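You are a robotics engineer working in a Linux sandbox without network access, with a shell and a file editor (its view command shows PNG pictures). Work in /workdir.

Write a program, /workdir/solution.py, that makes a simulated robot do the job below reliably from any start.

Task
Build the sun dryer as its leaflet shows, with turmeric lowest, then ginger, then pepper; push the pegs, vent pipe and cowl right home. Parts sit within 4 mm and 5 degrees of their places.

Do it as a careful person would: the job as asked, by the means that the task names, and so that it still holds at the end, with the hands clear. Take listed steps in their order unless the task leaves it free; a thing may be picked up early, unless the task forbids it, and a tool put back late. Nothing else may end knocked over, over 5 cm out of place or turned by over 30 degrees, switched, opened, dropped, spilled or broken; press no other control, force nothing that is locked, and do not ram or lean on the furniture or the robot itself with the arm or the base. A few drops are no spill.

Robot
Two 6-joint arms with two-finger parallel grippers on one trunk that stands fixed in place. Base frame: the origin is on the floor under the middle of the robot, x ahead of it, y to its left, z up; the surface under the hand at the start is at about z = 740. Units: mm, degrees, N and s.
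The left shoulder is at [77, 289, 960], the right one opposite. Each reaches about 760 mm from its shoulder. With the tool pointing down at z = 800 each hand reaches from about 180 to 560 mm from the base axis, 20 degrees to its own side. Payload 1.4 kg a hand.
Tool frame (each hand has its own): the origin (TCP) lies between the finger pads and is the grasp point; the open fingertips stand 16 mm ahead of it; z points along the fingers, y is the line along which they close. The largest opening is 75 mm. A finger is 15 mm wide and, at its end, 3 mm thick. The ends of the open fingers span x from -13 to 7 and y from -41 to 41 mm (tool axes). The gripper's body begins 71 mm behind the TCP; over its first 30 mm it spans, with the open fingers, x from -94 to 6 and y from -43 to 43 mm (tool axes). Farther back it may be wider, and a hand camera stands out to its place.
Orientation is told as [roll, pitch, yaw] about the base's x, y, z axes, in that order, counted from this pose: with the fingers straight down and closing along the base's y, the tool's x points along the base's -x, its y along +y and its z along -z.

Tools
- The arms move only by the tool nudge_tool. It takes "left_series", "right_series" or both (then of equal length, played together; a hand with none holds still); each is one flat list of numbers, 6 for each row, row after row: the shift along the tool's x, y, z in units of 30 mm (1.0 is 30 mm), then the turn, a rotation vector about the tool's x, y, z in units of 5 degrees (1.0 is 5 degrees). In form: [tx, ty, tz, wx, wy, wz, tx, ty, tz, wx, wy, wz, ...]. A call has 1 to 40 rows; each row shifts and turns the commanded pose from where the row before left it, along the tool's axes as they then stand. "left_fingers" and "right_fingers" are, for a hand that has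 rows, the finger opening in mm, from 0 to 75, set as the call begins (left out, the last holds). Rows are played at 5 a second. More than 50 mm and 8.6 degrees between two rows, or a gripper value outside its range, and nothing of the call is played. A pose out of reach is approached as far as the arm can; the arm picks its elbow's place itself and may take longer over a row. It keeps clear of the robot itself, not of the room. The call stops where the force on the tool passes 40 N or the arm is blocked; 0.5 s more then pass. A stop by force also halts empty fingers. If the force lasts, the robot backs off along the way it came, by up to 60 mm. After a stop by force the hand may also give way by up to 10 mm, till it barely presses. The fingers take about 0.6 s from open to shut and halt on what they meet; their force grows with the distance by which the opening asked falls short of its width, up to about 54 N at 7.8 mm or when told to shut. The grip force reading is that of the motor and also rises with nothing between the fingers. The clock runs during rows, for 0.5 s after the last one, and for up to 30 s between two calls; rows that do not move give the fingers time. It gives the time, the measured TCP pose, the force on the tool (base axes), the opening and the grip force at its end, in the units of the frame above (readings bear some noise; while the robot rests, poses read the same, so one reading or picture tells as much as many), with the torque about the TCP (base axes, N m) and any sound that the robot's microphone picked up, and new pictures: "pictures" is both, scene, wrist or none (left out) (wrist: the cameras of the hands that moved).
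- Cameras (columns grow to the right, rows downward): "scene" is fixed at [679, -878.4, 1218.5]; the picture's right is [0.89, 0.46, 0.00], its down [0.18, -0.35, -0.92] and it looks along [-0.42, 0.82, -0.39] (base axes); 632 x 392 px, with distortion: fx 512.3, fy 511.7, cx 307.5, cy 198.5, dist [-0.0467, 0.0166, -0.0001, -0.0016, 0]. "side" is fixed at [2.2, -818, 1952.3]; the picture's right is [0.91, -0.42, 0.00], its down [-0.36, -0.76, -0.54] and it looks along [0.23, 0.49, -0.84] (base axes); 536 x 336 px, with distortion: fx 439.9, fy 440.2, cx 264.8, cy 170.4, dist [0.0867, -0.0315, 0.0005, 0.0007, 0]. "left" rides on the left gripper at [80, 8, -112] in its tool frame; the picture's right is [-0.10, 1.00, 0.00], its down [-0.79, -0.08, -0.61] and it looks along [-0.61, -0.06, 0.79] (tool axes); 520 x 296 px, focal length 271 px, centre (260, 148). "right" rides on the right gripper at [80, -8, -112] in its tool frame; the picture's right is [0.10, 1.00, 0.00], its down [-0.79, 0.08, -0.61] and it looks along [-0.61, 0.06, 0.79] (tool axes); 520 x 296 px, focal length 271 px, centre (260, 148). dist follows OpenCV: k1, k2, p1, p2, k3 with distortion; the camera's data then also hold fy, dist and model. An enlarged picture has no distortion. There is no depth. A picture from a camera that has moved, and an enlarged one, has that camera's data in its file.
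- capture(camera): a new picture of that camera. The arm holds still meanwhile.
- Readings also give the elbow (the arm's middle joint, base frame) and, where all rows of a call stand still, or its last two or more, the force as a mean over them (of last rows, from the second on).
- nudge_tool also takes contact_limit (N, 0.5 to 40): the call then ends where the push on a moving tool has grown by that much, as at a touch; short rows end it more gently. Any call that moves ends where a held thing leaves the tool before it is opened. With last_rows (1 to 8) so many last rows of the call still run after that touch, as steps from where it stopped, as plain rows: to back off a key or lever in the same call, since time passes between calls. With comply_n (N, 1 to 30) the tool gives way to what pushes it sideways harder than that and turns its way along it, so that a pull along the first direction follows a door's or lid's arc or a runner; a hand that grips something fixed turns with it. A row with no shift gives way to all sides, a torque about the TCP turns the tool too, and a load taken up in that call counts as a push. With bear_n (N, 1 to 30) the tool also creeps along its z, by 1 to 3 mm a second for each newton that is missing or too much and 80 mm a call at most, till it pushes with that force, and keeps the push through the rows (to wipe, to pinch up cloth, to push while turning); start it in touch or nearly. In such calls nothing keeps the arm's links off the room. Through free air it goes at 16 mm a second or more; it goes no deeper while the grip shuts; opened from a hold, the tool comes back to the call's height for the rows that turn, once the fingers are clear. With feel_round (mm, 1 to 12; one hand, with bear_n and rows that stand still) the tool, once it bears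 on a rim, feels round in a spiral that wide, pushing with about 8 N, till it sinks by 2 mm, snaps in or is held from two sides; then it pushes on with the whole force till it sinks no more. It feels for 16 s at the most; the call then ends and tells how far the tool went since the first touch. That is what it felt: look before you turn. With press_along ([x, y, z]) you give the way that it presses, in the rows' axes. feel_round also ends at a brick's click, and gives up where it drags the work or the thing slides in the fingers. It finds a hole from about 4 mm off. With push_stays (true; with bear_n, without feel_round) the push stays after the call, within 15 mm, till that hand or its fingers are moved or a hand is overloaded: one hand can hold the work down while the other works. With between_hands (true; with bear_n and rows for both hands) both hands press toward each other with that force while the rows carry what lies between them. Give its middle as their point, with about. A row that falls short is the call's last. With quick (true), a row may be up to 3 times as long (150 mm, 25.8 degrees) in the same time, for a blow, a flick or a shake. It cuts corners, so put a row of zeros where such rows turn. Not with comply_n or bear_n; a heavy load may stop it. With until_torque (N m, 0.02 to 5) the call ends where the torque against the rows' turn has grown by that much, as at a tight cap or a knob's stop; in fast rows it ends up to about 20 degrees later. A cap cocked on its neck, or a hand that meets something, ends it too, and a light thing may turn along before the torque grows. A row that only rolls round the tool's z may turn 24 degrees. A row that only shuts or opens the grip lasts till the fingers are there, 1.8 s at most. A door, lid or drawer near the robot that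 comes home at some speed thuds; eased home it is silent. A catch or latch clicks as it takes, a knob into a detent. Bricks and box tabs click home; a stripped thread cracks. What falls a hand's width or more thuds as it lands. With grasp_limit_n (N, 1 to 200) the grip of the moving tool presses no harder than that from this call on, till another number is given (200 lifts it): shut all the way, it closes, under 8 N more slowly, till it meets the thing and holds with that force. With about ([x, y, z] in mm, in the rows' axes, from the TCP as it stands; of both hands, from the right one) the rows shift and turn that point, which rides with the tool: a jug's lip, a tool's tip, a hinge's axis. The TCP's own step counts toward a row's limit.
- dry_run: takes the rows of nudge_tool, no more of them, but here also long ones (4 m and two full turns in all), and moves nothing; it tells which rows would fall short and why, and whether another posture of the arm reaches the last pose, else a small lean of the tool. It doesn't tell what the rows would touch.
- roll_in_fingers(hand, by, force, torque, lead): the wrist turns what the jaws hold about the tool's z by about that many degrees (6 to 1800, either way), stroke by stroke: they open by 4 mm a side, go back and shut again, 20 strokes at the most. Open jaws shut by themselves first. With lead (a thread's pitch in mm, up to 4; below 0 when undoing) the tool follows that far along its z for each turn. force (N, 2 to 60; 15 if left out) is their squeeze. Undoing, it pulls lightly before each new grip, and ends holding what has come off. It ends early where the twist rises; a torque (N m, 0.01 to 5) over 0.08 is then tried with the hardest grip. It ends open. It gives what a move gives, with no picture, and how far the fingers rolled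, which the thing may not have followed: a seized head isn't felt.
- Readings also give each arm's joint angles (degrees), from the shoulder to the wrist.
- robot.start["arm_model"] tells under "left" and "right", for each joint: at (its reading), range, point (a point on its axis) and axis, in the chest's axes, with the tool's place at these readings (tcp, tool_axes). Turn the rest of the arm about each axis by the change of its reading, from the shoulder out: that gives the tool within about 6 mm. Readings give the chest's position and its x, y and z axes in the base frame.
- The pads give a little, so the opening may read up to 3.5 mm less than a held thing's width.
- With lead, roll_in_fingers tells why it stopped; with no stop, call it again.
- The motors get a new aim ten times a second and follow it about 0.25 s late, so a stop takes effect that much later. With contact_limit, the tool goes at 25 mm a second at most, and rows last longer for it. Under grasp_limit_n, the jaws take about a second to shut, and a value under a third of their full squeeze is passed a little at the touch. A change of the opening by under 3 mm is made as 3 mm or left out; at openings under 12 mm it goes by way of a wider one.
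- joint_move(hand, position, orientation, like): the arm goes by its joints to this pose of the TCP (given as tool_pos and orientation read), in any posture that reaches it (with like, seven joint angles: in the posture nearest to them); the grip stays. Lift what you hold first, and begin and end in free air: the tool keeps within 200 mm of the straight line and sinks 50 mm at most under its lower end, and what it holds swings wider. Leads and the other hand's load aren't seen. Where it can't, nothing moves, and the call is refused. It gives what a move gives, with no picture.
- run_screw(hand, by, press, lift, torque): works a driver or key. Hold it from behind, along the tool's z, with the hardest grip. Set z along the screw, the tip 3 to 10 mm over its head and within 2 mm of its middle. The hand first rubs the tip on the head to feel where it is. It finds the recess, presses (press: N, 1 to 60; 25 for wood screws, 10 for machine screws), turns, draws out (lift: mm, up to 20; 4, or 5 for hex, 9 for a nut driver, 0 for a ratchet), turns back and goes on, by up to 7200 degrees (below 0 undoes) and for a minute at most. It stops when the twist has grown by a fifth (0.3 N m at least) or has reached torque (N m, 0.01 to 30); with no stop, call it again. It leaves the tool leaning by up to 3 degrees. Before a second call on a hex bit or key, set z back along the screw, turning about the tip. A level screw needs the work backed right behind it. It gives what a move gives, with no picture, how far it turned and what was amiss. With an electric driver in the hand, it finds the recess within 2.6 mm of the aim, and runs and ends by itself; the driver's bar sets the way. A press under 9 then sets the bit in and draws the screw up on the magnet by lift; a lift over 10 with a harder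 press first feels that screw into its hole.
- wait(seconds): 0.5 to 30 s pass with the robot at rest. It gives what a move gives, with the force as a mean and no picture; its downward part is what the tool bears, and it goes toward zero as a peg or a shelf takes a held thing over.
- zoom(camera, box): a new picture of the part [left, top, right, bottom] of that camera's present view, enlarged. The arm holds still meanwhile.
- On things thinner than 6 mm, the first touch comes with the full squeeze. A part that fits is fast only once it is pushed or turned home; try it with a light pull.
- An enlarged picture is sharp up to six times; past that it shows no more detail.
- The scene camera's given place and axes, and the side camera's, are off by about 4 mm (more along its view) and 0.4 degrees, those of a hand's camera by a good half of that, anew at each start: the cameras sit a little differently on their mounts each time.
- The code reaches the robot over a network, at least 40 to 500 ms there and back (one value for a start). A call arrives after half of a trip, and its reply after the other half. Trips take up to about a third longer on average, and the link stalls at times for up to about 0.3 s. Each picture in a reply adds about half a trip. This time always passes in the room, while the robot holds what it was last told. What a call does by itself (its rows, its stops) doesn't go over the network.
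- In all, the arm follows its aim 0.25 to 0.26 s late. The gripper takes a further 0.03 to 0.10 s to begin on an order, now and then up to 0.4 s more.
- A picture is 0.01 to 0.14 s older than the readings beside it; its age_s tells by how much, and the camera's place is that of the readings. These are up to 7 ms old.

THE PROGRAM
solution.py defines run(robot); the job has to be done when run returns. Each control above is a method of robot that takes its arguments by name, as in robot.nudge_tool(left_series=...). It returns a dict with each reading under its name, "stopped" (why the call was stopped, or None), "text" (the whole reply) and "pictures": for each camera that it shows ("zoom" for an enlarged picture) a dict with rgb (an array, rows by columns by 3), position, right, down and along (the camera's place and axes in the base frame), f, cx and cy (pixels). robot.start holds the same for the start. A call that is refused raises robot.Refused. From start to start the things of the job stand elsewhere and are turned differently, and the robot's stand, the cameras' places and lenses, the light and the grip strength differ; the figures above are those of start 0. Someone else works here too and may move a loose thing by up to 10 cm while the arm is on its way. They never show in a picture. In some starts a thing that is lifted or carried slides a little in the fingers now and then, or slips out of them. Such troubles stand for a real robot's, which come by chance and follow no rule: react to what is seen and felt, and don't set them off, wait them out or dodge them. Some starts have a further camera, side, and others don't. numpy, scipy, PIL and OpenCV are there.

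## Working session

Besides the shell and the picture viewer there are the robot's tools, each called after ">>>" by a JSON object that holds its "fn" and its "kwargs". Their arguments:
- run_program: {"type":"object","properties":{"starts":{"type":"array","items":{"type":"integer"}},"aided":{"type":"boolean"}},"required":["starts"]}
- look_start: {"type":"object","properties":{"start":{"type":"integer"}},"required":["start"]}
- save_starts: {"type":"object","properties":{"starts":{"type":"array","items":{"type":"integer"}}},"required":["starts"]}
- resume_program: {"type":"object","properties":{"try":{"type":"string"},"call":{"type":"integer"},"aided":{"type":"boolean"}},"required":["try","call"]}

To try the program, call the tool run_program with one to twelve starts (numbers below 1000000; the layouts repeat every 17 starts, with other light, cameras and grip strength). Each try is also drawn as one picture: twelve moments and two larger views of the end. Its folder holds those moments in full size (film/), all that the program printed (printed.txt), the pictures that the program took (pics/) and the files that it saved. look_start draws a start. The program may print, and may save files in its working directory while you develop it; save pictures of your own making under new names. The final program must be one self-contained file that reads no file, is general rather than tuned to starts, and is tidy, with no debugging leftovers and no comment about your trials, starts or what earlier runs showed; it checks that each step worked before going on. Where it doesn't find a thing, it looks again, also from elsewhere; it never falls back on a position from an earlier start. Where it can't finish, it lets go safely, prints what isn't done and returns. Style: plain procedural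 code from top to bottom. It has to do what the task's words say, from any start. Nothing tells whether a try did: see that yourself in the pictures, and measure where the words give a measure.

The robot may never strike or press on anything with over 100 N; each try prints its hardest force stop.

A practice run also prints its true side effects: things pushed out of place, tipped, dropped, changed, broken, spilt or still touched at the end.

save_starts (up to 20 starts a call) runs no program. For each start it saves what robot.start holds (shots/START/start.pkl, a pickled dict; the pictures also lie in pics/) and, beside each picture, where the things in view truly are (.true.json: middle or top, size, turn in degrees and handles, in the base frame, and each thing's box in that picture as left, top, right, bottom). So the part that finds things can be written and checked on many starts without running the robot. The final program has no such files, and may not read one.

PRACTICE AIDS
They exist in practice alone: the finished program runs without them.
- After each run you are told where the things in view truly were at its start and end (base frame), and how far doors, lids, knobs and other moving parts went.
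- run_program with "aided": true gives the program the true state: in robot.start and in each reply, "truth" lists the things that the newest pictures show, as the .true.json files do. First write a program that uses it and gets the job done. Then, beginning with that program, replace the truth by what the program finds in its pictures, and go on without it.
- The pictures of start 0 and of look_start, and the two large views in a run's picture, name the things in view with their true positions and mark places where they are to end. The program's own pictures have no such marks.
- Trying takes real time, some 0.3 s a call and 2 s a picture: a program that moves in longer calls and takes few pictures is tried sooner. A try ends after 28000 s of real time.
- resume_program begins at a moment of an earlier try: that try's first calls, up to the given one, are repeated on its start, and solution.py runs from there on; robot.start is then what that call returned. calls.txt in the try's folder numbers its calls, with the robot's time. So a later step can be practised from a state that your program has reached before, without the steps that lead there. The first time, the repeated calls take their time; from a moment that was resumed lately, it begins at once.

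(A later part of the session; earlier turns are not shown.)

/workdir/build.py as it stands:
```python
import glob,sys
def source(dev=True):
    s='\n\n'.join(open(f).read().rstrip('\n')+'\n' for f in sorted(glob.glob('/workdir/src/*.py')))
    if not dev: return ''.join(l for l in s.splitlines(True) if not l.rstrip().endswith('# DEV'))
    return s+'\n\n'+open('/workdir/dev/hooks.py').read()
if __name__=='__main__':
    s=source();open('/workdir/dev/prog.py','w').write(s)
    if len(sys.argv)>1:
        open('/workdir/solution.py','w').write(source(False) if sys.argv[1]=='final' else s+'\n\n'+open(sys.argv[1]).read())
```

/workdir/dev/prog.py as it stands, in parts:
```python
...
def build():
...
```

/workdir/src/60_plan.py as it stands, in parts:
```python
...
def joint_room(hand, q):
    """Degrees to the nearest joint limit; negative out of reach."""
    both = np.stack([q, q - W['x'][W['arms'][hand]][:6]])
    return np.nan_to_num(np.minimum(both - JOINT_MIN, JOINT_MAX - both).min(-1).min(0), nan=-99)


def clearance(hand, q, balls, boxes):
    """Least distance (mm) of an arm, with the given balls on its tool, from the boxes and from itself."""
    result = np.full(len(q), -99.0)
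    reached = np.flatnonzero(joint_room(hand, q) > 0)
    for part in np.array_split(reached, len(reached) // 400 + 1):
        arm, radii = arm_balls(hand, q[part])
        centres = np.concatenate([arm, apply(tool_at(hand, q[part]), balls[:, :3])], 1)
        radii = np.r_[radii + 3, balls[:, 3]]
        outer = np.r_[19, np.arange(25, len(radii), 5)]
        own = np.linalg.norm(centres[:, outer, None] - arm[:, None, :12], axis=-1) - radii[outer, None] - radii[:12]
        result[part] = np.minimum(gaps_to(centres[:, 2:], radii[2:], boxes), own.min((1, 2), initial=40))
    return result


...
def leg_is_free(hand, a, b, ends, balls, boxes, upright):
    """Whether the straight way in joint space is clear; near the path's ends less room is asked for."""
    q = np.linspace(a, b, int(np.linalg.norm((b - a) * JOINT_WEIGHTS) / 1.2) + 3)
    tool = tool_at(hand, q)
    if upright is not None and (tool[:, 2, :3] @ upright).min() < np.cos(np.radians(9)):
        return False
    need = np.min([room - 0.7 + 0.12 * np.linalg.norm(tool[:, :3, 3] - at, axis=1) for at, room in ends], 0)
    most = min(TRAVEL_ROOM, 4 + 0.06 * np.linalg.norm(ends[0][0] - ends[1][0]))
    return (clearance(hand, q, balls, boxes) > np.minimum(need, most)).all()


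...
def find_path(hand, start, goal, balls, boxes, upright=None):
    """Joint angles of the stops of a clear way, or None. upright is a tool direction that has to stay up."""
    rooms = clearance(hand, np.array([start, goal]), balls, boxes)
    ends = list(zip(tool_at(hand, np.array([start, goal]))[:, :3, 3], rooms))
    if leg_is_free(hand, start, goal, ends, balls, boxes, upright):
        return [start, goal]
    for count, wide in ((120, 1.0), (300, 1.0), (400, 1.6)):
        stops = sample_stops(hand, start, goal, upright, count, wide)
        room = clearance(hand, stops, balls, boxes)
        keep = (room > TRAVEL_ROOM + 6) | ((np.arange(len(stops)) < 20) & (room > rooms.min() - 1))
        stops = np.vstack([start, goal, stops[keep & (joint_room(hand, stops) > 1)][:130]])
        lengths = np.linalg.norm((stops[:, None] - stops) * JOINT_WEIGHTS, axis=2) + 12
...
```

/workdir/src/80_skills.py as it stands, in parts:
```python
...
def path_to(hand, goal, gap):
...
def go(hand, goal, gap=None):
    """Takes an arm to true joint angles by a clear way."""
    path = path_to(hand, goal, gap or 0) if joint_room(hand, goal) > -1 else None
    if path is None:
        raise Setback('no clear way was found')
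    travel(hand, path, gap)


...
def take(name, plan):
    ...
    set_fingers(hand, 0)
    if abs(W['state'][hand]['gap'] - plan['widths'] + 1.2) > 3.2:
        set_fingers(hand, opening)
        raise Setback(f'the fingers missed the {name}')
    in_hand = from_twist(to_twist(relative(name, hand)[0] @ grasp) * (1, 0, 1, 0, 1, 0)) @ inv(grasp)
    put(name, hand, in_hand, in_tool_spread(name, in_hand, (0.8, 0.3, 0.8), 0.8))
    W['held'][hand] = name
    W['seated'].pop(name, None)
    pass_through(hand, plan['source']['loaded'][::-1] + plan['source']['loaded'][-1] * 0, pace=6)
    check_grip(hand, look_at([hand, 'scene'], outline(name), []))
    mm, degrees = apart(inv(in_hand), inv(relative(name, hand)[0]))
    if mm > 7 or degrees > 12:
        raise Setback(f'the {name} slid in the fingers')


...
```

```bash
cd /workdir && python3 - <<'E'
s=open('src/60_plan.py').read()
s=s.replace('''def clearance(hand, q, balls, boxes):
    """Least distance (mm) of an arm, with the given balls on its tool, from the boxes and from itself."""''','''def clearance(hand, q, balls, boxes, least_room=0):
    """Least distance (mm) of an arm, with the given balls on its tool, from the boxes and from itself; -99 out of reach."""''')
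s=s.replace("np.flatnonzero(joint_room(hand, q) > 0)","np.flatnonzero(joint_room(hand, q) > least_room)")
s=s.replace("return (clearance(hand, q, balls, boxes) > np.minimum(need, most)).all()","return (clearance(hand, q, balls, boxes, -20) > np.minimum(need, most)).all()")
s=s.replace('''    rooms = clearance(hand, np.array([start, goal]), balls, boxes)
''','''    rooms = clearance(hand, np.array([start, goal]), balls, boxes, -20)
    if joint_room(hand, goal) < -1 or rooms[1] < -3:
        return None
''')
open('src/60_plan.py','w').write(s)
s=open('src/80_skills.py').read()
s=s.replace("path_to(hand, goal, gap or 0) if joint_room(hand, goal) > -1 else None","path_to(hand, goal, gap or 0)")
s=s.replace(" + plan['source']['loaded'][-1] * 0","")
open('src/80_skills.py','w').write(s)
E
echo > dev/empty.py; python3 build.py dev/empty.py
```

```text
(no output)
```

>>> {"fn": "run_program", "kwargs": {"starts": [27,31], "aided": true}}

```text
start 27: the program ran to its end; ended at 936 s after 378 calls; force stops 0; side effects: none; picture: runs/024_start27/film.png
truly, at the start (base frame, mm): slate dryer base middle [467.0, -3.0, 760.0], turned 24.0 degrees; dryer side middle [571.0, -191.0, 832.0], turned -80.0 degrees; dryer side middle [579.0, -240.0, 832.0], turned 100.0 degrees; black back panel middle [591.0, -304.0, 814.0], turned 10.0 degrees; turmeric tray middle [289.0, 273.0, 749.0], turned 171.0 degrees; ginger tray middle [453.0, 269.0, 749.0], turned -91.0 degrees; pepper tray middle [521.0, 457.0, 749.0], turned 135.0 degrees; framed front pane middle [599.0, -353.0, 814.0], turned 10.0 degrees; glazed dryer roof middle [300.0, -329.0, 754.0], turned 94.0 degrees; roof peg middle [332.0, 165.0, 747.0], turned 99.0 degrees; roof peg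 middle [260.0, 59.0, 747.0], turned -168.0 degrees; black vent pipe middle [576.0, 185.0, 754.0], turned -75.0 degrees; vent cowl middle [568.0, 308.0, 754.0], turned 57.0 degrees; panel holder middle [585.0, -270.0, 756.0], turned -80.0 degrees; red handwheel middle [310.0, 625.0, 748.0], turned -90.0 degrees; press spindle middle [495.0, 645.0, 785.0], turned -90.0 degrees
truly, at the end (base frame, mm): slate dryer base middle [467.0, -3.0, 760.0], turned 24.0 degrees; dryer side middle [571.0, -191.0, 832.0], turned -80.0 degrees; dryer side middle [579.0, -240.0, 832.0], turned 100.0 degrees; black back panel middle [591.0, -304.0, 814.0], turned 10.0 degrees; turmeric tray middle [289.0, 273.0, 749.0], turned 171.0 degrees; ginger tray middle [453.0, 269.0, 749.0], turned -91.0 degrees; pepper tray middle [521.0, 457.0, 749.0], turned 135.0 degrees; framed front pane middle [599.0, -353.0, 814.0], turned 10.0 degrees; glazed dryer roof middle [300.0, -329.0, 754.0], turned 94.0 degrees; roof peg middle [272.0, -46.0, 747.0], turned 77.0 degrees; roof peg middle [237.0, 131.0, 747.0], turned 165.0 degrees; black vent pipe middle [576.0, 185.0, 754.0], turned -75.0 degrees; vent cowl middle [568.0, 308.0, 754.0], turned 57.0 degrees; red handwheel middle [310.0, 625.0, 748.0], turned -90.0 degrees; press spindle middle [495.0, 645.0, 785.0], turned -90.0 degrees; wing nut middle [315.0, 715.0, 749.0], turned -120.0 degrees
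Stopped: the side 1 did not come to sit in its place
Not done: side 1, side 2, back, turmeric, ginger, pepper, pane, roof, peg 1, peg 2, pipe, cowl
setbacks 8 cpu 57

start 31: the program ran to its end; ended at 1188 s after 505 calls; force stops 0; side effects: none; picture: runs/024_start31/film.png
truly, at the start (base frame, mm): slate dryer base middle [430.0, 8.0, 760.0], turned -93.0 degrees; dryer side middle [487.0, -222.0, 832.0], turned -86.0 degrees; dryer side middle [491.0, -272.0, 832.0], turned 94.0 degrees; black back panel middle [495.0, -336.0, 814.0], turned 4.0 degrees; turmeric tray middle [286.0, 291.0, 749.0], turned -88.0 degrees; ginger tray middle [451.0, 243.0, 749.0], turned -94.0 degrees; pepper tray middle [345.0, 448.0, 749.0], turned -11.0 degrees; framed front pane middle [498.0, -386.0, 814.0], turned 4.0 degrees; glazed dryer roof middle [304.0, -255.0, 754.0], turned -95.0 degrees; roof peg middle [274.0, 53.0, 747.0], turned 73.0 degrees; roof peg middle [233.0, -51.0, 747.0], turned -144.0 degrees; black vent pipe middle [580.0, 81.0, 754.0], turned -124.0 degrees; vent cowl middle [568.0, 331.0, 754.0], turned 169.0 degrees; panel holder middle [493.0, -302.0, 756.0], turned -86.0 degrees; sun dryer leaflet middle [737.0, 163.0, 873.0], turned -86.0 degrees
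truly, at the end (base frame, mm): slate dryer base middle [430.0, 8.0, 760.0], turned -93.0 degrees; dryer side middle [435.0, 83.0, 840.0], turned -93.0 degrees; dryer side middle [491.0, -272.0, 832.0], turned 94.0 degrees; black back panel middle [495.0, -336.0, 814.0], turned 4.0 degrees; turmeric tray middle [286.0, 291.0, 749.0], turned -88.0 degrees; ginger tray middle [451.0, 243.0, 749.0], turned -94.0 degrees; pepper tray middle [345.0, 448.0, 749.0], turned -11.0 degrees; framed front pane middle [498.0, -386.0, 814.0], turned 4.0 degrees; glazed dryer roof middle [304.0, -255.0, 754.0], turned -95.0 degrees; roof peg middle [274.0, 53.0, 747.0], turned 73.0 degrees; roof peg middle [472.0, 404.0, 747.0], turned -91.0 degrees; black vent pipe middle [580.0, 81.0, 754.0], turned -124.0 degrees; vent cowl middle [568.0, 331.0, 754.0], turned 169.0 degrees; red handwheel middle [310.0, 625.0, 748.0], turned -90.0 degrees; press spindle middle [495.0, 645.0, 785.0], turned -90.0 degrees; press beam middle [400.0, 695.0, 750.0], turned -90.0 degrees
Stopped: the side 2 did not come to sit in its place
Not done: side 2, back, turmeric, ginger, pepper, pane, roof, peg 1, peg 2, pipe, cowl
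setbacks 11 cpu 62
```

```bash
cd /workdir && grep -h "SETBACK\|PLAN\|^front" runs/024_start27/log.txt | cut -c1-150; echo; grep -h "SETBACK\|PLAN\|^front" runs/024_start31/log.txt | cut -c1-150; grep -v "^ *\[\|snap\|miss\|still\|candidate" runs/024_start31/log.txt | sed -n '/PLAN/,$p' | grep -v " fit " | head -60 | cut -c1-170
```

```text
front 180.00 {'side 1': 64, 'side 2': 16, 'back': 9, 'turmeric': 13, 'ginger': 14, 'pepper': 18, 'pane': 23, 'roof': 14, 'peg 1': 70, 'peg 2': 70, 'pi
PLAN peg 1 left 27.46 None [ -10.     -0.     14.5  -180.01    0.      0.  ]
PLAN peg 2 left 29.29 None [ -11.     -0.     14.46 -179.84    0.     -7.85]
PLAN side 1 right 16.25 None [  -0.     -4.24  126.24 -100.85  100.85   41.77]
SETBACK side 1 no clear way was found
PLAN side 1 right 16.71 None [  -0.     -4.24  126.24 -100.85  100.85   41.77]
SETBACK side 1 no clear way was found
PLAN side 1 right 16.07 None [  -0.     -4.24  126.24 -100.85  100.85   41.77]
SETBACK side 1 no clear way was found
PLAN side 1 right 19.19 None [  -0.     -4.24  126.24 -100.85  100.85   41.77]
SETBACK side 1 no clear way was found
PLAN side 1 right 15.95 None [  -0.     -4.24  126.24 -100.85  100.85   41.77]
SETBACK side 1 no clear way was found
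PLAN side 1 right 16.77 None [  -0.     -4.24  126.24 -100.85  100.85   41.77]
SETBACK side 1 no clear way was found
PLAN side 1 right 17.76 None [ -0.    -4.6  125.86 -97.53  97.53  45.48]
SETBACK side 1 no clear way was found
PLAN side 1 right 16.48 None [  -0.     -4.24  126.24 -100.85  100.85   41.77]
SETBACK side 1 no clear way was found

front 180.00 {'side 1': 7, 'side 2': 6, 'back': 11, 'turmeric': 13, 'ginger': 13, 'pepper': 12, 'pane': 24, 'roof': 14, 'peg 1': 15, 'peg 2': 71, 'pip
PLAN peg 2 left 30.16 None [ -10.     -0.     14.5  -180.01    0.      0.  ]
PLAN pipe left 32.07 None [  8.69   2.33  40.    11.78 -89.45  11.78]
SETBACK pipe the pipe was not where it had been seen
PLAN pipe left 32.79 None [  8.69   2.33  40.    11.78 -89.45  11.78]
SETBACK pipe the pipe was not where it had been seen
PLAN pipe left 34.59 None [   8.69    2.33   40.    119.28   15.7  -119.28]
SETBACK pipe the pipe was not where it had been seen
PLAN side 1 right 7.39 base [  -0.     -3.44  126.91 -107.29  107.29   33.83]
PLAN side 2 right 6.28 base [  0.     3.   127.2  110.41 110.41 -29.58]
SETBACK side 2 no clear way was found
PLAN side 2 right 6.29 base [  0.     3.44 126.91 107.29 107.29 -33.83]
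SETBACK side 2 no clear way was found
PLAN side 2 right 6.47 base [  0.     2.54 127.44 113.45 113.45 -25.15]
SETBACK side 2 no clear way was found
PLAN side 2 right 6.48 base [  0.     3.86 126.6  104.1  104.1  -37.89]
SETBACK side 2 no clear way was found
PLAN side 2 right 6.47 base [  0.     3.86 126.6  104.1  104.1  -37.89]
SETBACK side 2 no clear way was found
PLAN side 2 right 6.32 base [  0.     3.   127.2  110.41 110.41 -29.58]
SETBACK side 2 no clear way was found
PLAN side 2 right 6.31 base [  0.     3.   127.2  110.41 110.41 -29.58]
SETBACK side 2 no clear way was found
PLAN side 2 right 6.47 base [  0.     2.54 127.44 113.45 113.45 -25.15]
SETBACK side 2 no clear way was found
PLAN peg 2 left 30.16 None [ -10.     -0.     14.5  -180.01    0.      0.  ]
== checkpoint peg 2 call 33 cpu 18 wall 91
  place peg 2 [0.8] (np.float64(0.21604413158037883), np.float64(0.4415020879160396))
    truth peg 2 in base [-64.16 186.86   6.74] est [-69.37 193.37   6.72] yaw -144.00 est -144.20 tilt 0 [740.0, 754.0] [47.0, 14.0, 14.0]
  place peg 2 [0.85] (np.float64(0.19845555053077601), np.float64(0.1713957298252263))
  before grip [ 0.44  0.73  0.04 -0.04  0.22 -0.1 ]
  grip peg 2 [0.8  0.99] slid [ 0.43  0.16 -1.31 -1.15  1.72  0.14]
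  grip peg 2 [0.94 0.8 ] slid [-0.13  0.02 -0.05 -1.13 -0.48  0.08]
  doubt 0.72 helper False
  grip peg 2 [0.94 0.79] slid [-0.26 -0.01  0.38 -1.17 -0.51  0.08]
  doubt 0.72 helper False
    truth peg 2 in base [404.65 -26.27  51.65] est [399.23 -22.75  51.42] yaw -91.00 est -91.60 tilt 1 [784.0, 799.0] [47.0, 14.0, 14.0]
== checkpoint hover peg 2 call 54 cpu 19 wall 134
  at [0.  0.  0.5] lag -0.42 [-0.07  0.14  0.41 -0.13  0.21 -0.06]
  grip peg 2 [0.85 0.81] slid [-0.21  0.09  0.37 -0.67 -0.33 -0.02]
  doubt 0.75 helper False
  held misfit 0.42 0.51
  lead [ 0.04 -0.16 -0.48  0.14 -0.21  0.05]
  result peg 2 [0.82 0.78] (np.float64(0.054724936023263934), np.float64(0.23061693779381706))
    truth peg 2 in base [404.56 -24.17   6.65] est [399.34 -21.41   6.65] yaw -91.00 est -91.30 tilt 0 [740.0, 754.0] [47.0, 14.0, 14.0]
PLAN pipe left 32.07 None [  8.69   2.33  40.    11.78 -89.45  11.78]
== checkpoint pipe call 63 cpu 20 wall 145
  place pipe [0.35] (np.float64(1.782210975014397e-14), np.float64(0.0))
SETBACK pipe the pipe was not where it had been seen
  lead [-0. -0.  0.  0.  0.  0.]
   trays {}
PLAN pipe left 32.79 None [  8.69   2.33  40.    11.78 -89.45  11.78]
== checkpoint pipe call 99 cpu 23 wall 204
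  place pipe [0.34] (np.float64(1.783388298441435e-14), np.float64(0.0))
SETBACK pipe the pipe was not where it had been seen
  lead [0. 0. 0. 0. 0. 0.]
   trays {}
PLAN pipe left 34.59 None [   8.69    2.33   40.    119.28   15.7  -119.28]
== checkpoint pipe call 135 cpu 27 wall 263
  place pipe [0.29] (np.float64(1.7807237029805188e-14), np.float64(0.0))
SETBACK pipe the pipe was not where it had been seen
  lead [ 0.  0. -0.  0.  0.  0.]
   trays {}
PLAN side 1 right 7.39 base [  -0.     -3.44  126.91 -107.29  107.29   33.83]
== checkpoint side 1 call 171 cpu 29 wall 318
  place side 1 [0.9] (np.float64(0.2752760045682993), np.float64(0.14970178373955895))
    truth side 1 in base [-219.33  -77.63   92.47] est [-226.28  -69.33   92.44] yaw -86.00 est -86.40 tilt 0 [752.0, 912.0] [26.0, 140.0, 160.0]
  place side 1 [0.9] (np.float64(0.25201960565656284), np.float64(0.05277026161947229))
  before grip [ 0.03  0.81 -0.15 -0.22  0.06  0.02]
  grip side 1 [0.8  0.79] slid [-0.08  0.16  0.32 -0.46 -0.09  0.04]
  grip side 1 [0.92 0.76] slid [ 1.35  0.17  2.65 -0.31 -0.26 -0.03]
  doubt 0.62 helper False
  grip side 1 [0.84 0.77] slid [ 1.47  0.21  3.16 -0.27 -0.24 -0.08]
  doubt 0.52 helper False
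    truth side 1 in base [ 80.37  -6.28 126.52] est [ 74.45  -0.14 127.36] yaw -93.00 est -93.50 tilt 0 [786.0, 947.0] [26.0, 140.0, 160.0]
== checkpoint hover side 1 call 196 cpu 30 wall 344
  at [ 0.06 -0.03 19.67] lag 3.19 [-2.04  0.94 -2.47 -0.22  0.14  0.24]
  at [ 0.06 -0.03 19.67] lag -2.71 [ 1.31  0.14  2.4   0.12 -0.17 -0.1 ]
  at [ 0.05 -0.02 15.33] lag 1.53 [-0.45 -0.09 -1.54  0.03 -0.06  0.04]
  at [ 0.03 -0.02 11.  ] lag 0.05 [ 0.23  0.06 -0.23  0.1   0.03 -0.  ]
  at [0. 0. 0.] lag 1.55 [-1.15 -0.24 -1.09  0.2   0.03  0.  ]
  grip side 1 [0.9  0.81] slid [ 1.51  0.24  2.85 -0.15 -0.14 -0.17]
  doubt 0.50 helper False
  held misfit 0.27 0.36
  lead [ 3.7   0.21  3.11 -0.1   0.34 -0.15]
```

```bash
cd /workdir && ls && wc -l src/*
```

```text
build.py
dev
lay.py
mont.py
pics
runs
shots
solution.py
src
start0
   164 src/10_frames.py
   156 src/20_models.py
   169 src/30_filter.py
   240 src/40_vision.py
    78 src/45_looking.py
   187 src/50_finding.py
   212 src/60_plan.py
   198 src/65_sites.py
   128 src/70_motion.py
   308 src/80_skills.py
   192 src/90_job.py
  2032 total
```

```bash
cd /workdir && cat src/10_frames.py src/20_models.py src/30_filter.py
```

```text
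"""Builds the sun dryer: sides, back panel, three trays, front pane, roof, pegs, vent pipe and cowl.

Every part has a solid model whose edges are fitted to the pictures. One Kalman filter holds the poses of the
parts together with the errors of the arms and cameras, so each look also calibrates the robot. For each step the
program searches for a grasp that is reachable and clear both where the part lies and where it goes, carries it
there, looks again, puts it in by feel and checks the result.

Units are mm and degrees. Poses are 4 x 4 matrices; small errors are twists (shift in mm, turn in radians).
"""
import itertools

import cv2
import numpy as np
from scipy.sparse.csgraph import dijkstra
from scipy.spatial import ConvexHull
from scipy.spatial.transform import Rotation

cv2.setNumThreads(1)

HANDS = ('left', 'right')
OTHER = {'left': 'right', 'right': 'left'}
SIDE = {'left': 1.0, 'right': -1.0}
TABLE = 740.0
RNG = np.random.default_rng(0)
W = {}  # all that is known about the robot and the bench


# ---------------------------------------------------------------- frames

def shift(x=0.0, y=0.0, z=0.0):
    T = np.zeros(np.broadcast(x, y, z).shape + (4, 4)) + np.eye(4)
    T[..., 0, 3], T[..., 1, 3], T[..., 2, 3] = x, y, z
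    return T


def turn(axis, degrees):
    i, j = {'x': (1, 2), 'y': (2, 0), 'z': (0, 1)}[axis]
    a = np.radians(degrees)
    T = np.zeros(np.shape(a) + (4, 4)) + np.eye(4)
    T[..., i, i] = T[..., j, j] = np.cos(a)
    T[..., j, i] = np.sin(a)
    T[..., i, j] = -np.sin(a)
    return T


def inv(T):
    out = np.zeros(T.shape) + np.eye(4)
    out[..., :3, :3] = np.swapaxes(T[..., :3, :3], -1, -2)
    out[..., :3, 3:] = -out[..., :3, :3] @ T[..., :3, 3:]
    return out


def apply(T, points):
    """Points (N, 3) carried by one pose or by a stack of poses."""
    return np.atleast_2d(points) @ np.swapaxes(T[..., :3, :3], -1, -2) + T[..., None, :3, 3]


def from_twist(x):
    x = np.asarray(x, float)
    T = shift(x[..., 0], x[..., 1], x[..., 2])
    T[..., :3, :3] = Rotation.from_rotvec(x[..., 3:]).as_matrix()
    return T


def to_twist(T):
    return np.concatenate([T[..., :3, 3], Rotation.from_matrix(T[..., :3, :3]).as_rotvec()], -1)


def adjoint(T):
    A = np.zeros((6, 6))
    A[:3, :3] = A[3:, 3:] = T[:3, :3]
    A[:3, 3:] = np.cross(T[:3, 3], T[:3, :3].T).T
    return A


def spread(mm, degrees):
    """Covariance of a twist from its standard deviations."""
    return np.diag(np.r_[np.broadcast_to(mm, 3), np.radians(np.broadcast_to(degrees, 3))] ** 2)


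def apart(A, B):
    """Distance and angle between two poses."""
    x = to_twist(inv(A) @ B)
    return np.linalg.norm(x[..., :3], axis=-1), np.degrees(np.linalg.norm(x[..., 3:], axis=-1))


def heading(T):
    return np.degrees(np.arctan2(T[..., 1, 0], T[..., 0, 0]))


def between(A, B, count):
    """Poses on the straight way from A (left out) to B."""
    return A @ from_twist(np.linspace(0, 1, count + 1)[1:, None] * to_twist(inv(A) @ B))


DOWN = turn('y', 180)  # the tool with its fingers straight down


# ---------------------------------------------------------------- arms

JOINT_MIN = np.array([-100.0, -70.0, 24.0, -88.0, 8.0, -118.0])
JOINT_MAX = np.array([125.0, 110.0, 170.0, 88.0, 172.0, 118.0])
UPPER_ARM, FOREARM, ELBOW_RISE, WRIST = 264.0, 245.0, 60.0, 74.0
TOOL_REACH, TOOL_OFFSET, SHOULDER = 166.3, 44.0, 20.0
LINK_MASSES = ((1, 1.5, (0, 0, 140)), (2, 1.0, (120, 0, 55)), (3, 0.45, (60, 0, 30)))
HAND_MASSES = ((4, 0.4, (-44, 0, -150)), (5, 0.7, (-40, 0, -85)))


def nominal_mount(hand):
    return shift(60, 300 * SIDE[hand], 960)


def link_frames(hand, q, mount):
    """Frames of the turret, upper arm, forearm, two wrist links and the tool."""
    s = SIDE[hand]
    turret = mount @ turn('z', -s * q[..., 0])
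    upper = turret @ shift(SHOULDER) @ turn('y', q[..., 1])
    fore = upper @ shift(z=UPPER_ARM) @ turn('y', q[..., 2] - 90)
    pitch = fore @ shift(FOREARM, 0, ELBOW_RISE) @ turn('y', q[..., 3])
    swing = pitch @ shift(WRIST) @ turn('z', s * (q[..., 4] - 90))
    tool = swing @ turn('x', -s * q[..., 5]) @ shift(TOOL_REACH, 0, -TOOL_OFFSET) @ turn('y', 90)
    return turret, upper, fore, pitch, swing, tool


def solve_joints(hand, T, mount):
    """Joint angles for tool poses; nan where a pose is out of reach."""
    s = SIDE[hand]
    T = inv(mount) @ T
    wrist = T[..., :3, 3] - TOOL_OFFSET * T[..., :3, 0] - TOOL_REACH * T[..., :3, 2]
    azimuth = np.degrees(np.arctan2(wrist[..., 1], wrist[..., 0]))
    R = turn('z', -azimuth) @ T
    swing = np.degrees(np.arcsin(np.clip(R[..., 1, 2], -1, 1)))
    pitch = np.degrees(np.arctan2(-R[..., 2, 2], R[..., 0, 2]))
    rest = turn('z', -swing) @ turn('y', -pitch) @ R
    roll = np.degrees(np.arctan2(rest[..., 2, 1], rest[..., 1, 1]))
    out = np.hypot(wrist[..., 0], wrist[..., 1]) - SHOULDER - WRIST * np.cos(np.radians(pitch))
    up = wrist[..., 2] + WRIST * np.sin(np.radians(pitch))
    fore = np.hypot(FOREARM, ELBOW_RISE)
    cosine = (out ** 2 + up ** 2 - UPPER_ARM ** 2 - fore ** 2) / (2 * UPPER_ARM * fore)
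    bend = np.where(np.abs(cosine) <= 1, np.arccos(np.clip(cosine, -1, 1)), np.nan)
    lean = np.degrees(np.arctan2(out, up) - np.arctan2(fore * np.sin(bend), UPPER_ARM + fore * np.cos(bend)))
    elbow = np.degrees(bend + np.arctan2(ELBOW_RISE, FOREARM))
    return np.stack([-s * azimuth, lean, elbow, (pitch - lean - elbow + 270) % 360 - 180, 90 + s * swing, -s * roll], -1)


def joint_axes(hand, frames):
    """A point on each joint's axis, and the axis."""
    s = SIDE[hand]
    turret, upper, fore, pitch, swing, tool = frames
    points = np.array([T[:3, 3] for T in (turret, upper, fore, pitch, swing, swing)])
    return points, np.array([-s * turret[:3, 2], upper[:3, 1], fore[:3, 1], pitch[:3, 1], s * swing[:3, 2], -s * tool[:3, 2]])


def gravity_torques(hand, q, load):
    """Torque of the weights about each joint (N m); load is the held mass and its place in the tool."""
    frames = link_frames(hand, q, np.eye(4))
    points, axes = joint_axes(hand, frames)
    masses = [(k, kg, apply(frames[k], at)[0]) for k, kg, at in LINK_MASSES]
    masses += [(k, kg, apply(frames[5], at)[0]) for k, kg, at in HAND_MASSES + ((5, *load),)]
    torques = np.zeros(6)
    for k, kg, at in masses:
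        arm = at - points
        torques[:k + 1] += ((arm[:, 0] * axes[:, 1] - arm[:, 1] * axes[:, 0]) * kg * 9.81e-3)[:k + 1]
    return torques
# ---------------------------------------------------------------- solid models

COLOURS = {'table': (175, 175, 165), 'slate': (75, 74, 80), 'pine': (215, 172, 115), 'teak': (170, 105, 60),
           'black': (42, 42, 44), 'peg': (95, 48, 42), 'metal': (175, 175, 175), 'hole': (35, 28, 24),
           'spice': (105, 100, 90), 'robot': (50, 48, 46), 'paper': (205, 195, 180)}
MATERIALS = list(COLOURS)
LOG_COLOURS = np.log(np.array(list(COLOURS.values()), float) + 20)


def box(x0, x1, y0, y1, z0, z1):
    return np.array([(x, y, z) for x in (x0, x1) for y in (y0, y1) for z in (z0, z1)], float)


def prism(outline, low, high, axis):
    return np.array([np.insert(np.array(p, float), axis, w) for w in (low, high) for p in outline])


def lathe(*profile):
    angles = np.arange(32) * np.pi / 16
    return np.array([(r * np.cos(a), r * np.sin(a), z) for r, z in profile for a in angles])


def mirrored(solids, axis):
    flip = np.where(np.arange(3) == axis, -1.0, 1.0)
    return solids + [(material, corners * flip) for material, corners in solids]


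def make_model(solids, boxes=(), kg=0.0, turns=1):
    """solids are convex (material, corners); boxes (limits, then the radius of upright edges) serve collision checks.

    turns is the model's symmetry about z: 1, 2, or 0 for a round thing."""
    planes, owner, edges, corners = [], [], [], []
    for index, (_, points) in enumerate(solids):
        hull = ConvexHull(points)
        face = (np.abs(hull.equations[:, None] - hull.equations).max(2) < 1e-5).argmax(1)
        for triangle, own, neighbours in zip(hull.simplices + len(corners), face, face[hull.neighbors]):
            edges += [np.delete(triangle, k) for k in range(3) if own < neighbours[k]]
        planes += list(hull.equations[np.unique(face)])
        owner += [index] * len(np.unique(face))
        corners += list(points)
    corners = np.array(corners)
    middle = (corners.min(0) + corners.max(0)) / 2
    boxes = np.array([(*limits, 0)[:7] for limits in boxes], float)
    return dict(solids=solids, planes=np.array(planes), owner=np.array(owner), edges=np.array(edges), corners=corners,
                first=np.searchsorted(owner, np.arange(len(solids))), middle=middle, kg=kg, turns=turns,
                materials=np.array([MATERIALS.index(material) for material, _ in solids]),
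                radius=np.linalg.norm(corners - middle, axis=1).max(), boxes=boxes)


def base_model():
    end = ('pine', prism([(70.6, 20), (79, 20), (79, 40), (73, 40), (70.6, 36)], 72, 88.5, 0))
    slot = [('pine', prism([(88.5, 20), (98, 20), (98, 40), (90.9, 40), (88.5, 36)], -79, 79, 1)),
            ('pine', prism([(62, 20), (71.5, 20), (71.5, 36), (69.1, 40), (62, 40)], -48, 48, 1))] + mirrored([end], 1)
    return make_model([('slate', box(-119.5, 119.5, -84.5, 84.5, 0, 19.6))] + mirrored(slot, 0),
                      [(-120, 120, -85, 85, 0, 20), (62, 98, -79, 79, 20, 40), (-98, -62, -79, 79, 20, 40)], 2.0, 2)


def side_model():
    """The board lies about x = 0, with its runners toward +x."""
    solids = [('teak', box(-8, 1, -70, 70, 0, 125)), ('teak', box(1, 8, -54.2, 54.2, 0, 125)),
              ('teak', np.vstack([box(-8, 8, -18, 18, 125, 155.5), box(-5, 5, -15, 15, 159, 160)])),
              ('hole', box(-8.05, 8.05, -4, 4, 140, 148))] + mirrored([('teak', box(1, 8, 61.8, 70, 0, 125))], 1)
    for z in RUNNERS:
        solids.append(('pine', prism([(-52, z - 5), (52, z - 5), (52, z - 3), (46, z), (-46, z), (-52, z - 3)], 8, 18, 0)))
    return make_model(solids, [(-8, 8, -70, 70, 0, 125), (-8, 8, -18, 18, 125, 160)]
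                      + [(8, 18, -52, 52, z - 5, z) for z in RUNNERS], 0.21)


def panel_model(glazed):
    edge = [(75, 0), (78, 4), (78, 120), (75, 124)]
    if glazed:
        solids = mirrored([('pine', prism(edge + [(66, 124), (66, 0)], -3, 3, 1))], 0)
        solids += [('pine', box(-66, 66, -3, 3, 0, 12)), ('pine', box(-66, 66, -3, 3, 112, 124))]
    else:
        solids = [('black', prism(edge + [(-x, z) for x, z in edge], -3, 3, 1))]
    return make_model(solids, [(-78, 78, -3, 3, 0, 124)], 0.08, 2)


def tray_model():
    end = ('pine', prism([(62.5, -49), (67.5, -49), (70.5, -42), (70.5, 42), (67.5, 49), (62.5, 49)], 0, 18, 2))
    solids = mirrored([end], 0) + mirrored([('pine', box(-62.5, 62.5, 42.4, 49, 0, 18))], 1)
    boxes = [(-70.5, 70.5, -49, 49, 0, 6), (-70.5, 70.5, -49, -42.4, 0, 18), (-70.5, 70.5, 42.4, 49, 0, 18),
             (-70.5, -62.5, -49, 49, 0, 18), (62.5, 70.5, -49, 49, 0, 18)]
    return make_model(solids + [('spice', box(-62.5, 62.5, -42.4, 42.4, 0, 3))], boxes, 0.06, 2)


def roof_model():
    end = [('teak', box(88.8, 115, -62, 62, 0, 12)), ('teak', box(62, 71.2, -62, 62, 0, 12))]
    end += mirrored([('teak', box(71.2, 88.8, 18.8, 62, 0, 12))], 1)
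    solids = mirrored(end, 0) + mirrored([('teak', box(-115, 115, 62, 80, 0, 12))], 1)
    solids += [('teak', box(-22, 22, -62, 62, 0, 12)), ('metal', lathe((19, 12), (19, 28))),
               ('hole', lathe((14, 27), (14, 28.05)))]
    return make_model(solids, [(-115, 115, -80, 80, 0, 12), (-19, 19, -19, 19, 12, 28, 19)], 0.28, 2)


def peg_model():
    """The axis is x, with the tip toward +x and the underside of the head at x = 0."""
    shaft = np.vstack([box(0, 22, -3.4, 3.4, -3.4, 3.4), box(28, 29, -1.6, 1.6, -1.6, 1.6)])
    return make_model([('peg', box(-18, 0, -7, 7, -7, 7)), ('peg', shaft)],
                      [(-18, 0, -7, 7, -7, 7), (0, 29, -3.5, 3.5, -3.5, 3.5)], 0.005)


def pipe_model():
    """The axis is z, with the narrow end at z = 0."""
    return make_model([('black', lathe((14.6, 14.6), (14.6, 54))), ('black', lathe((10.2, 0), (11.7, 2), (11.7, 14.6)))],
                      [(-14.6, 14.6, -14.6, 14.6, 0, 54, 14.6)], 0.02, 0)


def cowl_model():
    return make_model([('metal', lathe((24, 13), (24, 20.7), (2, 29))), ('metal', lathe((18.5, 0), (18.5, 13)))],
                      [(-24, 24, -24, 24, 13, 23, 24), (-18.5, 18.5, -18.5, 18.5, 0, 29, 18.5)], 0.03, 0)


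def holder_model():
    solids = [('pine', box(-110, 110, -70, 70, 0, 12))]
    for x, gap in ((-85, 9), (-25, 9), (35, 4), (85, 4)):
        solids += [('pine', box(x + gap, x + gap + 8, -60, 60, 12, 32)), ('pine', box(x - gap - 8, x - gap, -60, 60, 12, 32))]
    return make_model(solids, [(-110, 110, -70, 70, 0, 32)])


def leaflet_model():
    """x runs up the sheet and z out of its face. Of the print, only the dryer's view from above is drawn."""
    solids = [('paper', box(4, 301, -210, 210, -3, 0)), ('teak', box(16, 85, -169, -73, 0, 0.05))]
    solids += [('paper', box(24, 76, y - 16, y, 0, 0.1)) for y in (-96, -130)]
    return make_model(solids, [(0, 304, -212, 212, -120, 0)])


def hand_model(gap):
    g = gap / 2
    blade = np.array([(x, g + y, z) for z, front, thick in ((16, -5, 3), (-37, -45, 20), (-59, -45, 27))
                      for x in (front, 7) for y in (0, thick)], float)
    heel = prism([(-45, -37), (-93, -54), (-93, -59), (-45, -59)], g, g + 27, 1)
    return make_model(mirrored([('robot', blade), ('robot', heel)], 1) + [('robot', box(-96, 8, -50 - g / 2, 50 + g / 2, -90, -59))])


RUNNERS = (30, 62, 94)
MODELS = {'base': base_model(), 'side': side_model(), 'back': panel_model(False), 'pane': panel_model(True),
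          'tray': tray_model(), 'roof': roof_model(), 'peg': peg_model(), 'pipe': pipe_model(), 'cowl': cowl_model(),
          'holder': holder_model(), 'leaflet': leaflet_model()}
TRAYS = ('turmeric', 'ginger', 'pepper')
KIND = {'base': 'base', 'holder': 'holder', 'leaflet': 'leaflet', 'side 1': 'side', 'side 2': 'side', 'back': 'back',
        'pane': 'pane', 'turmeric': 'tray', 'ginger': 'tray', 'pepper': 'tray', 'roof': 'roof', 'peg 1': 'peg',
        'peg 2': 'peg', 'pipe': 'pipe', 'cowl': 'cowl', 'rack': 'rack'}
IN_HOLDER = {'side 1': shift(-85, 0, 12), 'side 2': shift(-25, 0, 12) @ turn('z', 180),
             'back': shift(35, 0, 12) @ turn('z', 90), 'pane': shift(85, 0, 12) @ turn('z', 90)}
MODELS['rack'] = make_model(MODELS['holder']['solids'] + [
    (material, apply(T, corners)) for name, T in IN_HOLDER.items() for material, corners in MODELS[KIND[name]]['solids']])
# How each thing can rest on the bench, the usual way first.
REST_POSES = {kind: [np.eye(4)] for kind in MODELS}
REST_POSES.update(peg=[shift(-5.5, 0, 7)], leaflet=[turn('y', -62)],
                  pipe=[shift(27, 0, 14.6) @ turn('y', -90), np.eye(4), shift(z=54) @ turn('y', 180)],
                  side=[np.eye(4), shift(80, 0, 8) @ turn('y', -90), shift(-80, 0, 18) @ turn('y', 90)])


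def model_of(name):
    return MODELS[KIND[name]]
# ---------------------------------------------------------------- the filter

# An arm's errors: six joint offsets, the give of joints 2 to 6 (degrees per N m), and two backlash widths.
ARM_MEAN = np.array([0, 0, 0, 0, 0, 0, 0.04, 0.02, 0.31, 0.47, 0.47, 0.13, 0.12])
ARM_SPREAD = np.array([0.5, 0.5, 0.5, 3.5, 2.0, 2.0, 0.02, 0.04, 0.08, 0.15, 0.2, 0.03, 0.03])
TOOL_SLACK = spread(0.3, 0.05)


def allocate(count):
    start = len(W['x'])
    W['x'] = np.r_[W['x'], np.zeros(count)]
    W['P'] = np.pad(W['P'], (0, count))
    return slice(start, start + count)


def put(name, parent, pose, cov):
    """Starts the estimate of a frame afresh: its pose in its parent and the covariance in its own axes."""
    at = W['nodes'][name]['at'] if name in W['nodes'] else allocate(6)
    W['nodes'][name] = dict(parent=parent, pose=from_twist(to_twist(pose)), at=at)
    W['x'][at] = W['P'][at] = W['P'][:, at] = 0
    W['P'][at, at] = cov


def loosen(name, cov):
    at = W['nodes'][name]['at']
    W['P'][at, at] += cov


def level_spread(name, pose, mm, degrees):
    """Covariance, in its own axes, of a thing that may have slid and turned on a level surface."""
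    A = adjoint(pose)
    A[:3, 3:] = 0
    cov = A.T @ spread((mm, mm, 0.15), (0.08, 0.08, degrees)) @ A
    return without_spin(name, cov)


def without_spin(name, cov):
    if model_of(name)['turns'] == 0:
        cov = cov.copy()
        cov[5] = cov[:, 5] = 0
        cov[5, 5] = 1e-8
    return cov


def start_filter(start):
    W.update(x=np.zeros(0), P=np.zeros((0, 0)), nodes={}, arms={}, state={}, cameras={}, held=dict.fromkeys(HANDS),
             things=[], unseen=[], seated={}, pushed=set(), done=[], snaps=0, setbacks=0)
    for hand in HANDS:
        W['arms'][hand] = allocate(len(ARM_MEAN))
        W['x'][W['arms'][hand]] = ARM_MEAN
        put('mount ' + hand, None, nominal_mount(hand) @ turn('y', -0.6), np.eye(6))
        put(hand, 'arm', np.eye(4), TOOL_SLACK)
    take_readings(start)
    W.update(aim={hand: W['state'][hand]['read'] for hand in HANDS}, trail=dict.fromkeys(HANDS, np.zeros(6)))
    for camera in HANDS + ('scene',):
        picture = start['pictures'][camera]
        pose = shift(*picture['position'])
        pose[:3, :3] = Rotation.from_matrix(np.transpose([picture['right'], picture['down'], picture['along']])).as_matrix()
        if camera in HANDS:
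            put('eye ' + camera, camera, inv(W['state'][camera]['read']) @ pose, np.eye(6))
        else:
            put('eye ' + camera, None, pose, np.eye(6))
        W['cameras'][camera] = dict(f=picture['f'], cx=picture['cx'], cy=picture['cy'], size=picture['rgb'].shape[1::-1])
    forget_calibration()


def forget_calibration():
    """Keeps the estimates of the robot's errors but gives them their full uncertainty."""
    blocks = [(W['arms'][hand], np.diag(ARM_SPREAD ** 2)) for hand in HANDS]
    blocks += [(W['nodes']['mount ' + hand]['at'], spread((15, 5, 5), (0.3, 0.45, 0.05))) for hand in HANDS]
    blocks += [(W['nodes']['eye ' + camera]['at'], spread((1.5, 1.5, 2.5), 0.2) if camera in HANDS else spread((4, 4, 7), 0.4))
               for camera in W['cameras']]
    for at, cov in blocks:
        W['P'][at] = W['P'][:, at] = 0
        W['P'][at, at] = cov


def take_readings(reply):
    for hand in HANDS:
        if hand + '_tool_pos' not in reply:
            continue
        roll, pitch, yaw = reply[hand + '_orientation']
        read = shift(*reply[hand + '_tool_pos']) @ turn('z', yaw) @ turn('y', pitch) @ turn('x', roll) @ DOWN
        coarse = np.delete(reply[hand + '_joint angles'], 2)
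        q = solve_joints(hand, read, nominal_mount(hand))
        if not np.abs(q - coarse).max() < 1:
            q = coarse
        old = W['state'].get(hand, dict(q=q, play=0.0))
        set_state(hand, dict(read=read, q=q, play=turret_play(old, q), gap=reply[hand + '_finger_gap'],
                             force=np.array(reply[hand + '_ft_force'])))


def turret_play(state, q):
    """Where the first joint stands in its backlash, from -1 to 1, after a move to q."""
    return np.clip(state['play'] - (q[0] - state['q'][0]) / ARM_MEAN[11], -1, 1)


def set_state(hand, state):
    if hand in W['state'] and np.abs(state['q'] - W['state'][hand]['q']).max() > 3:
        put(hand, 'arm', np.eye(4), TOOL_SLACK)
    elif hand in W['state'] and np.abs(state['q'] - W['state'][hand]['q']).max() > 0.2:
        loosen(hand, TOOL_SLACK / 4)
    W['state'][hand] = state


def error_terms(hand, q, play):
    """The matrix that turns an arm's error figures into the errors of its six joints."""
    name = W['held'][hand]
    load = (model_of(name)['kg'], apply(W['nodes'][name]['pose'], model_of(name)['middle'])[0]) if name else (0.0, (0, 0, 0))
    torques = gravity_torques(hand, q, load)
    return np.column_stack([np.eye(6), np.diag(torques)[:, 1:], np.eye(6)[0] * play, np.tanh(torques / 0.05)])


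def true_joints(hand):
    state = W['state'][hand]
    return state['q'] + error_terms(hand, state['q'], state['play']) @ W['x'][W['arms'][hand]]


def locate(name):
    """A frame's pose, and how its twist in the world depends on the filter's state."""
    node = W['nodes'][name]
    if node['parent'] is None:
        T, J = np.eye(4), np.zeros((6, len(W['x'])))
    elif node['parent'] == 'arm':
        state = W['state'][name]
        if 'terms' not in state or state['load'] != W['held'][name]:
            state.update(terms=error_terms(name, state['q'], state['play']), load=W['held'][name])
        mount, J = locate('mount ' + name)
        frames = link_frames(name, state['q'] + state['terms'] @ W['x'][W['arms'][name]], mount)
        points, axes = joint_axes(name, frames)
        J[:, W['arms'][name]] = np.radians(np.hstack([np.cross(points, axes), axes]).T) @ state['terms']
        T = frames[5]
    else:
        T, J = locate(node['parent'])
    T = T @ node['pose'] @ from_twist(W['x'][node['at']])
    J[:, node['at']] += adjoint(T)
    return T, J


def pose(name):
    return locate(name)[0]


def relative(name, frame):
    """Pose of one frame in another, and its derivative in the former's axes."""
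    (A, JA), (B, JB) = locate(name), locate(frame)
    return inv(B) @ A, adjoint(inv(A)) @ (JA - JB)


def doubt(name, frame):
    """Largest standard deviation (mm) of the corners of a thing, as seen from another frame."""
    G = relative(name, frame)[1]
    corners = model_of(name)['corners']
    corners = box(*np.column_stack([corners.min(0), corners.max(0)]).ravel())
    moves = np.array([adjoint(shift(*-corner))[:3] @ G for corner in corners])
    return np.sqrt(np.linalg.eigvalsh(moves @ W['P'] @ np.swapaxes(moves, 1, 2)).max())


def fuse(name, frame, seen, info, pull, floor):
    """Takes in that a thing was seen at a pose in a frame; info and pull are the fit's normal equations there."""
    soften = np.linalg.inv(np.eye(6) + info @ floor)
    info, pull = soften @ info, soften @ pull
    before = W['x'].copy()
    for _ in range(3):
        expected, G = relative(name, frame)
        gain = W['P'] @ G.T @ np.linalg.inv(np.eye(6) + info @ G @ W['P'] @ G.T)
        W['x'] = before + gain @ (info @ (to_twist(inv(expected) @ seen) + G @ (W['x'] - before)) + pull)
    P = W['P'] - gain @ info @ G @ W['P']
    W['P'] = (P + P.T) / 2
```

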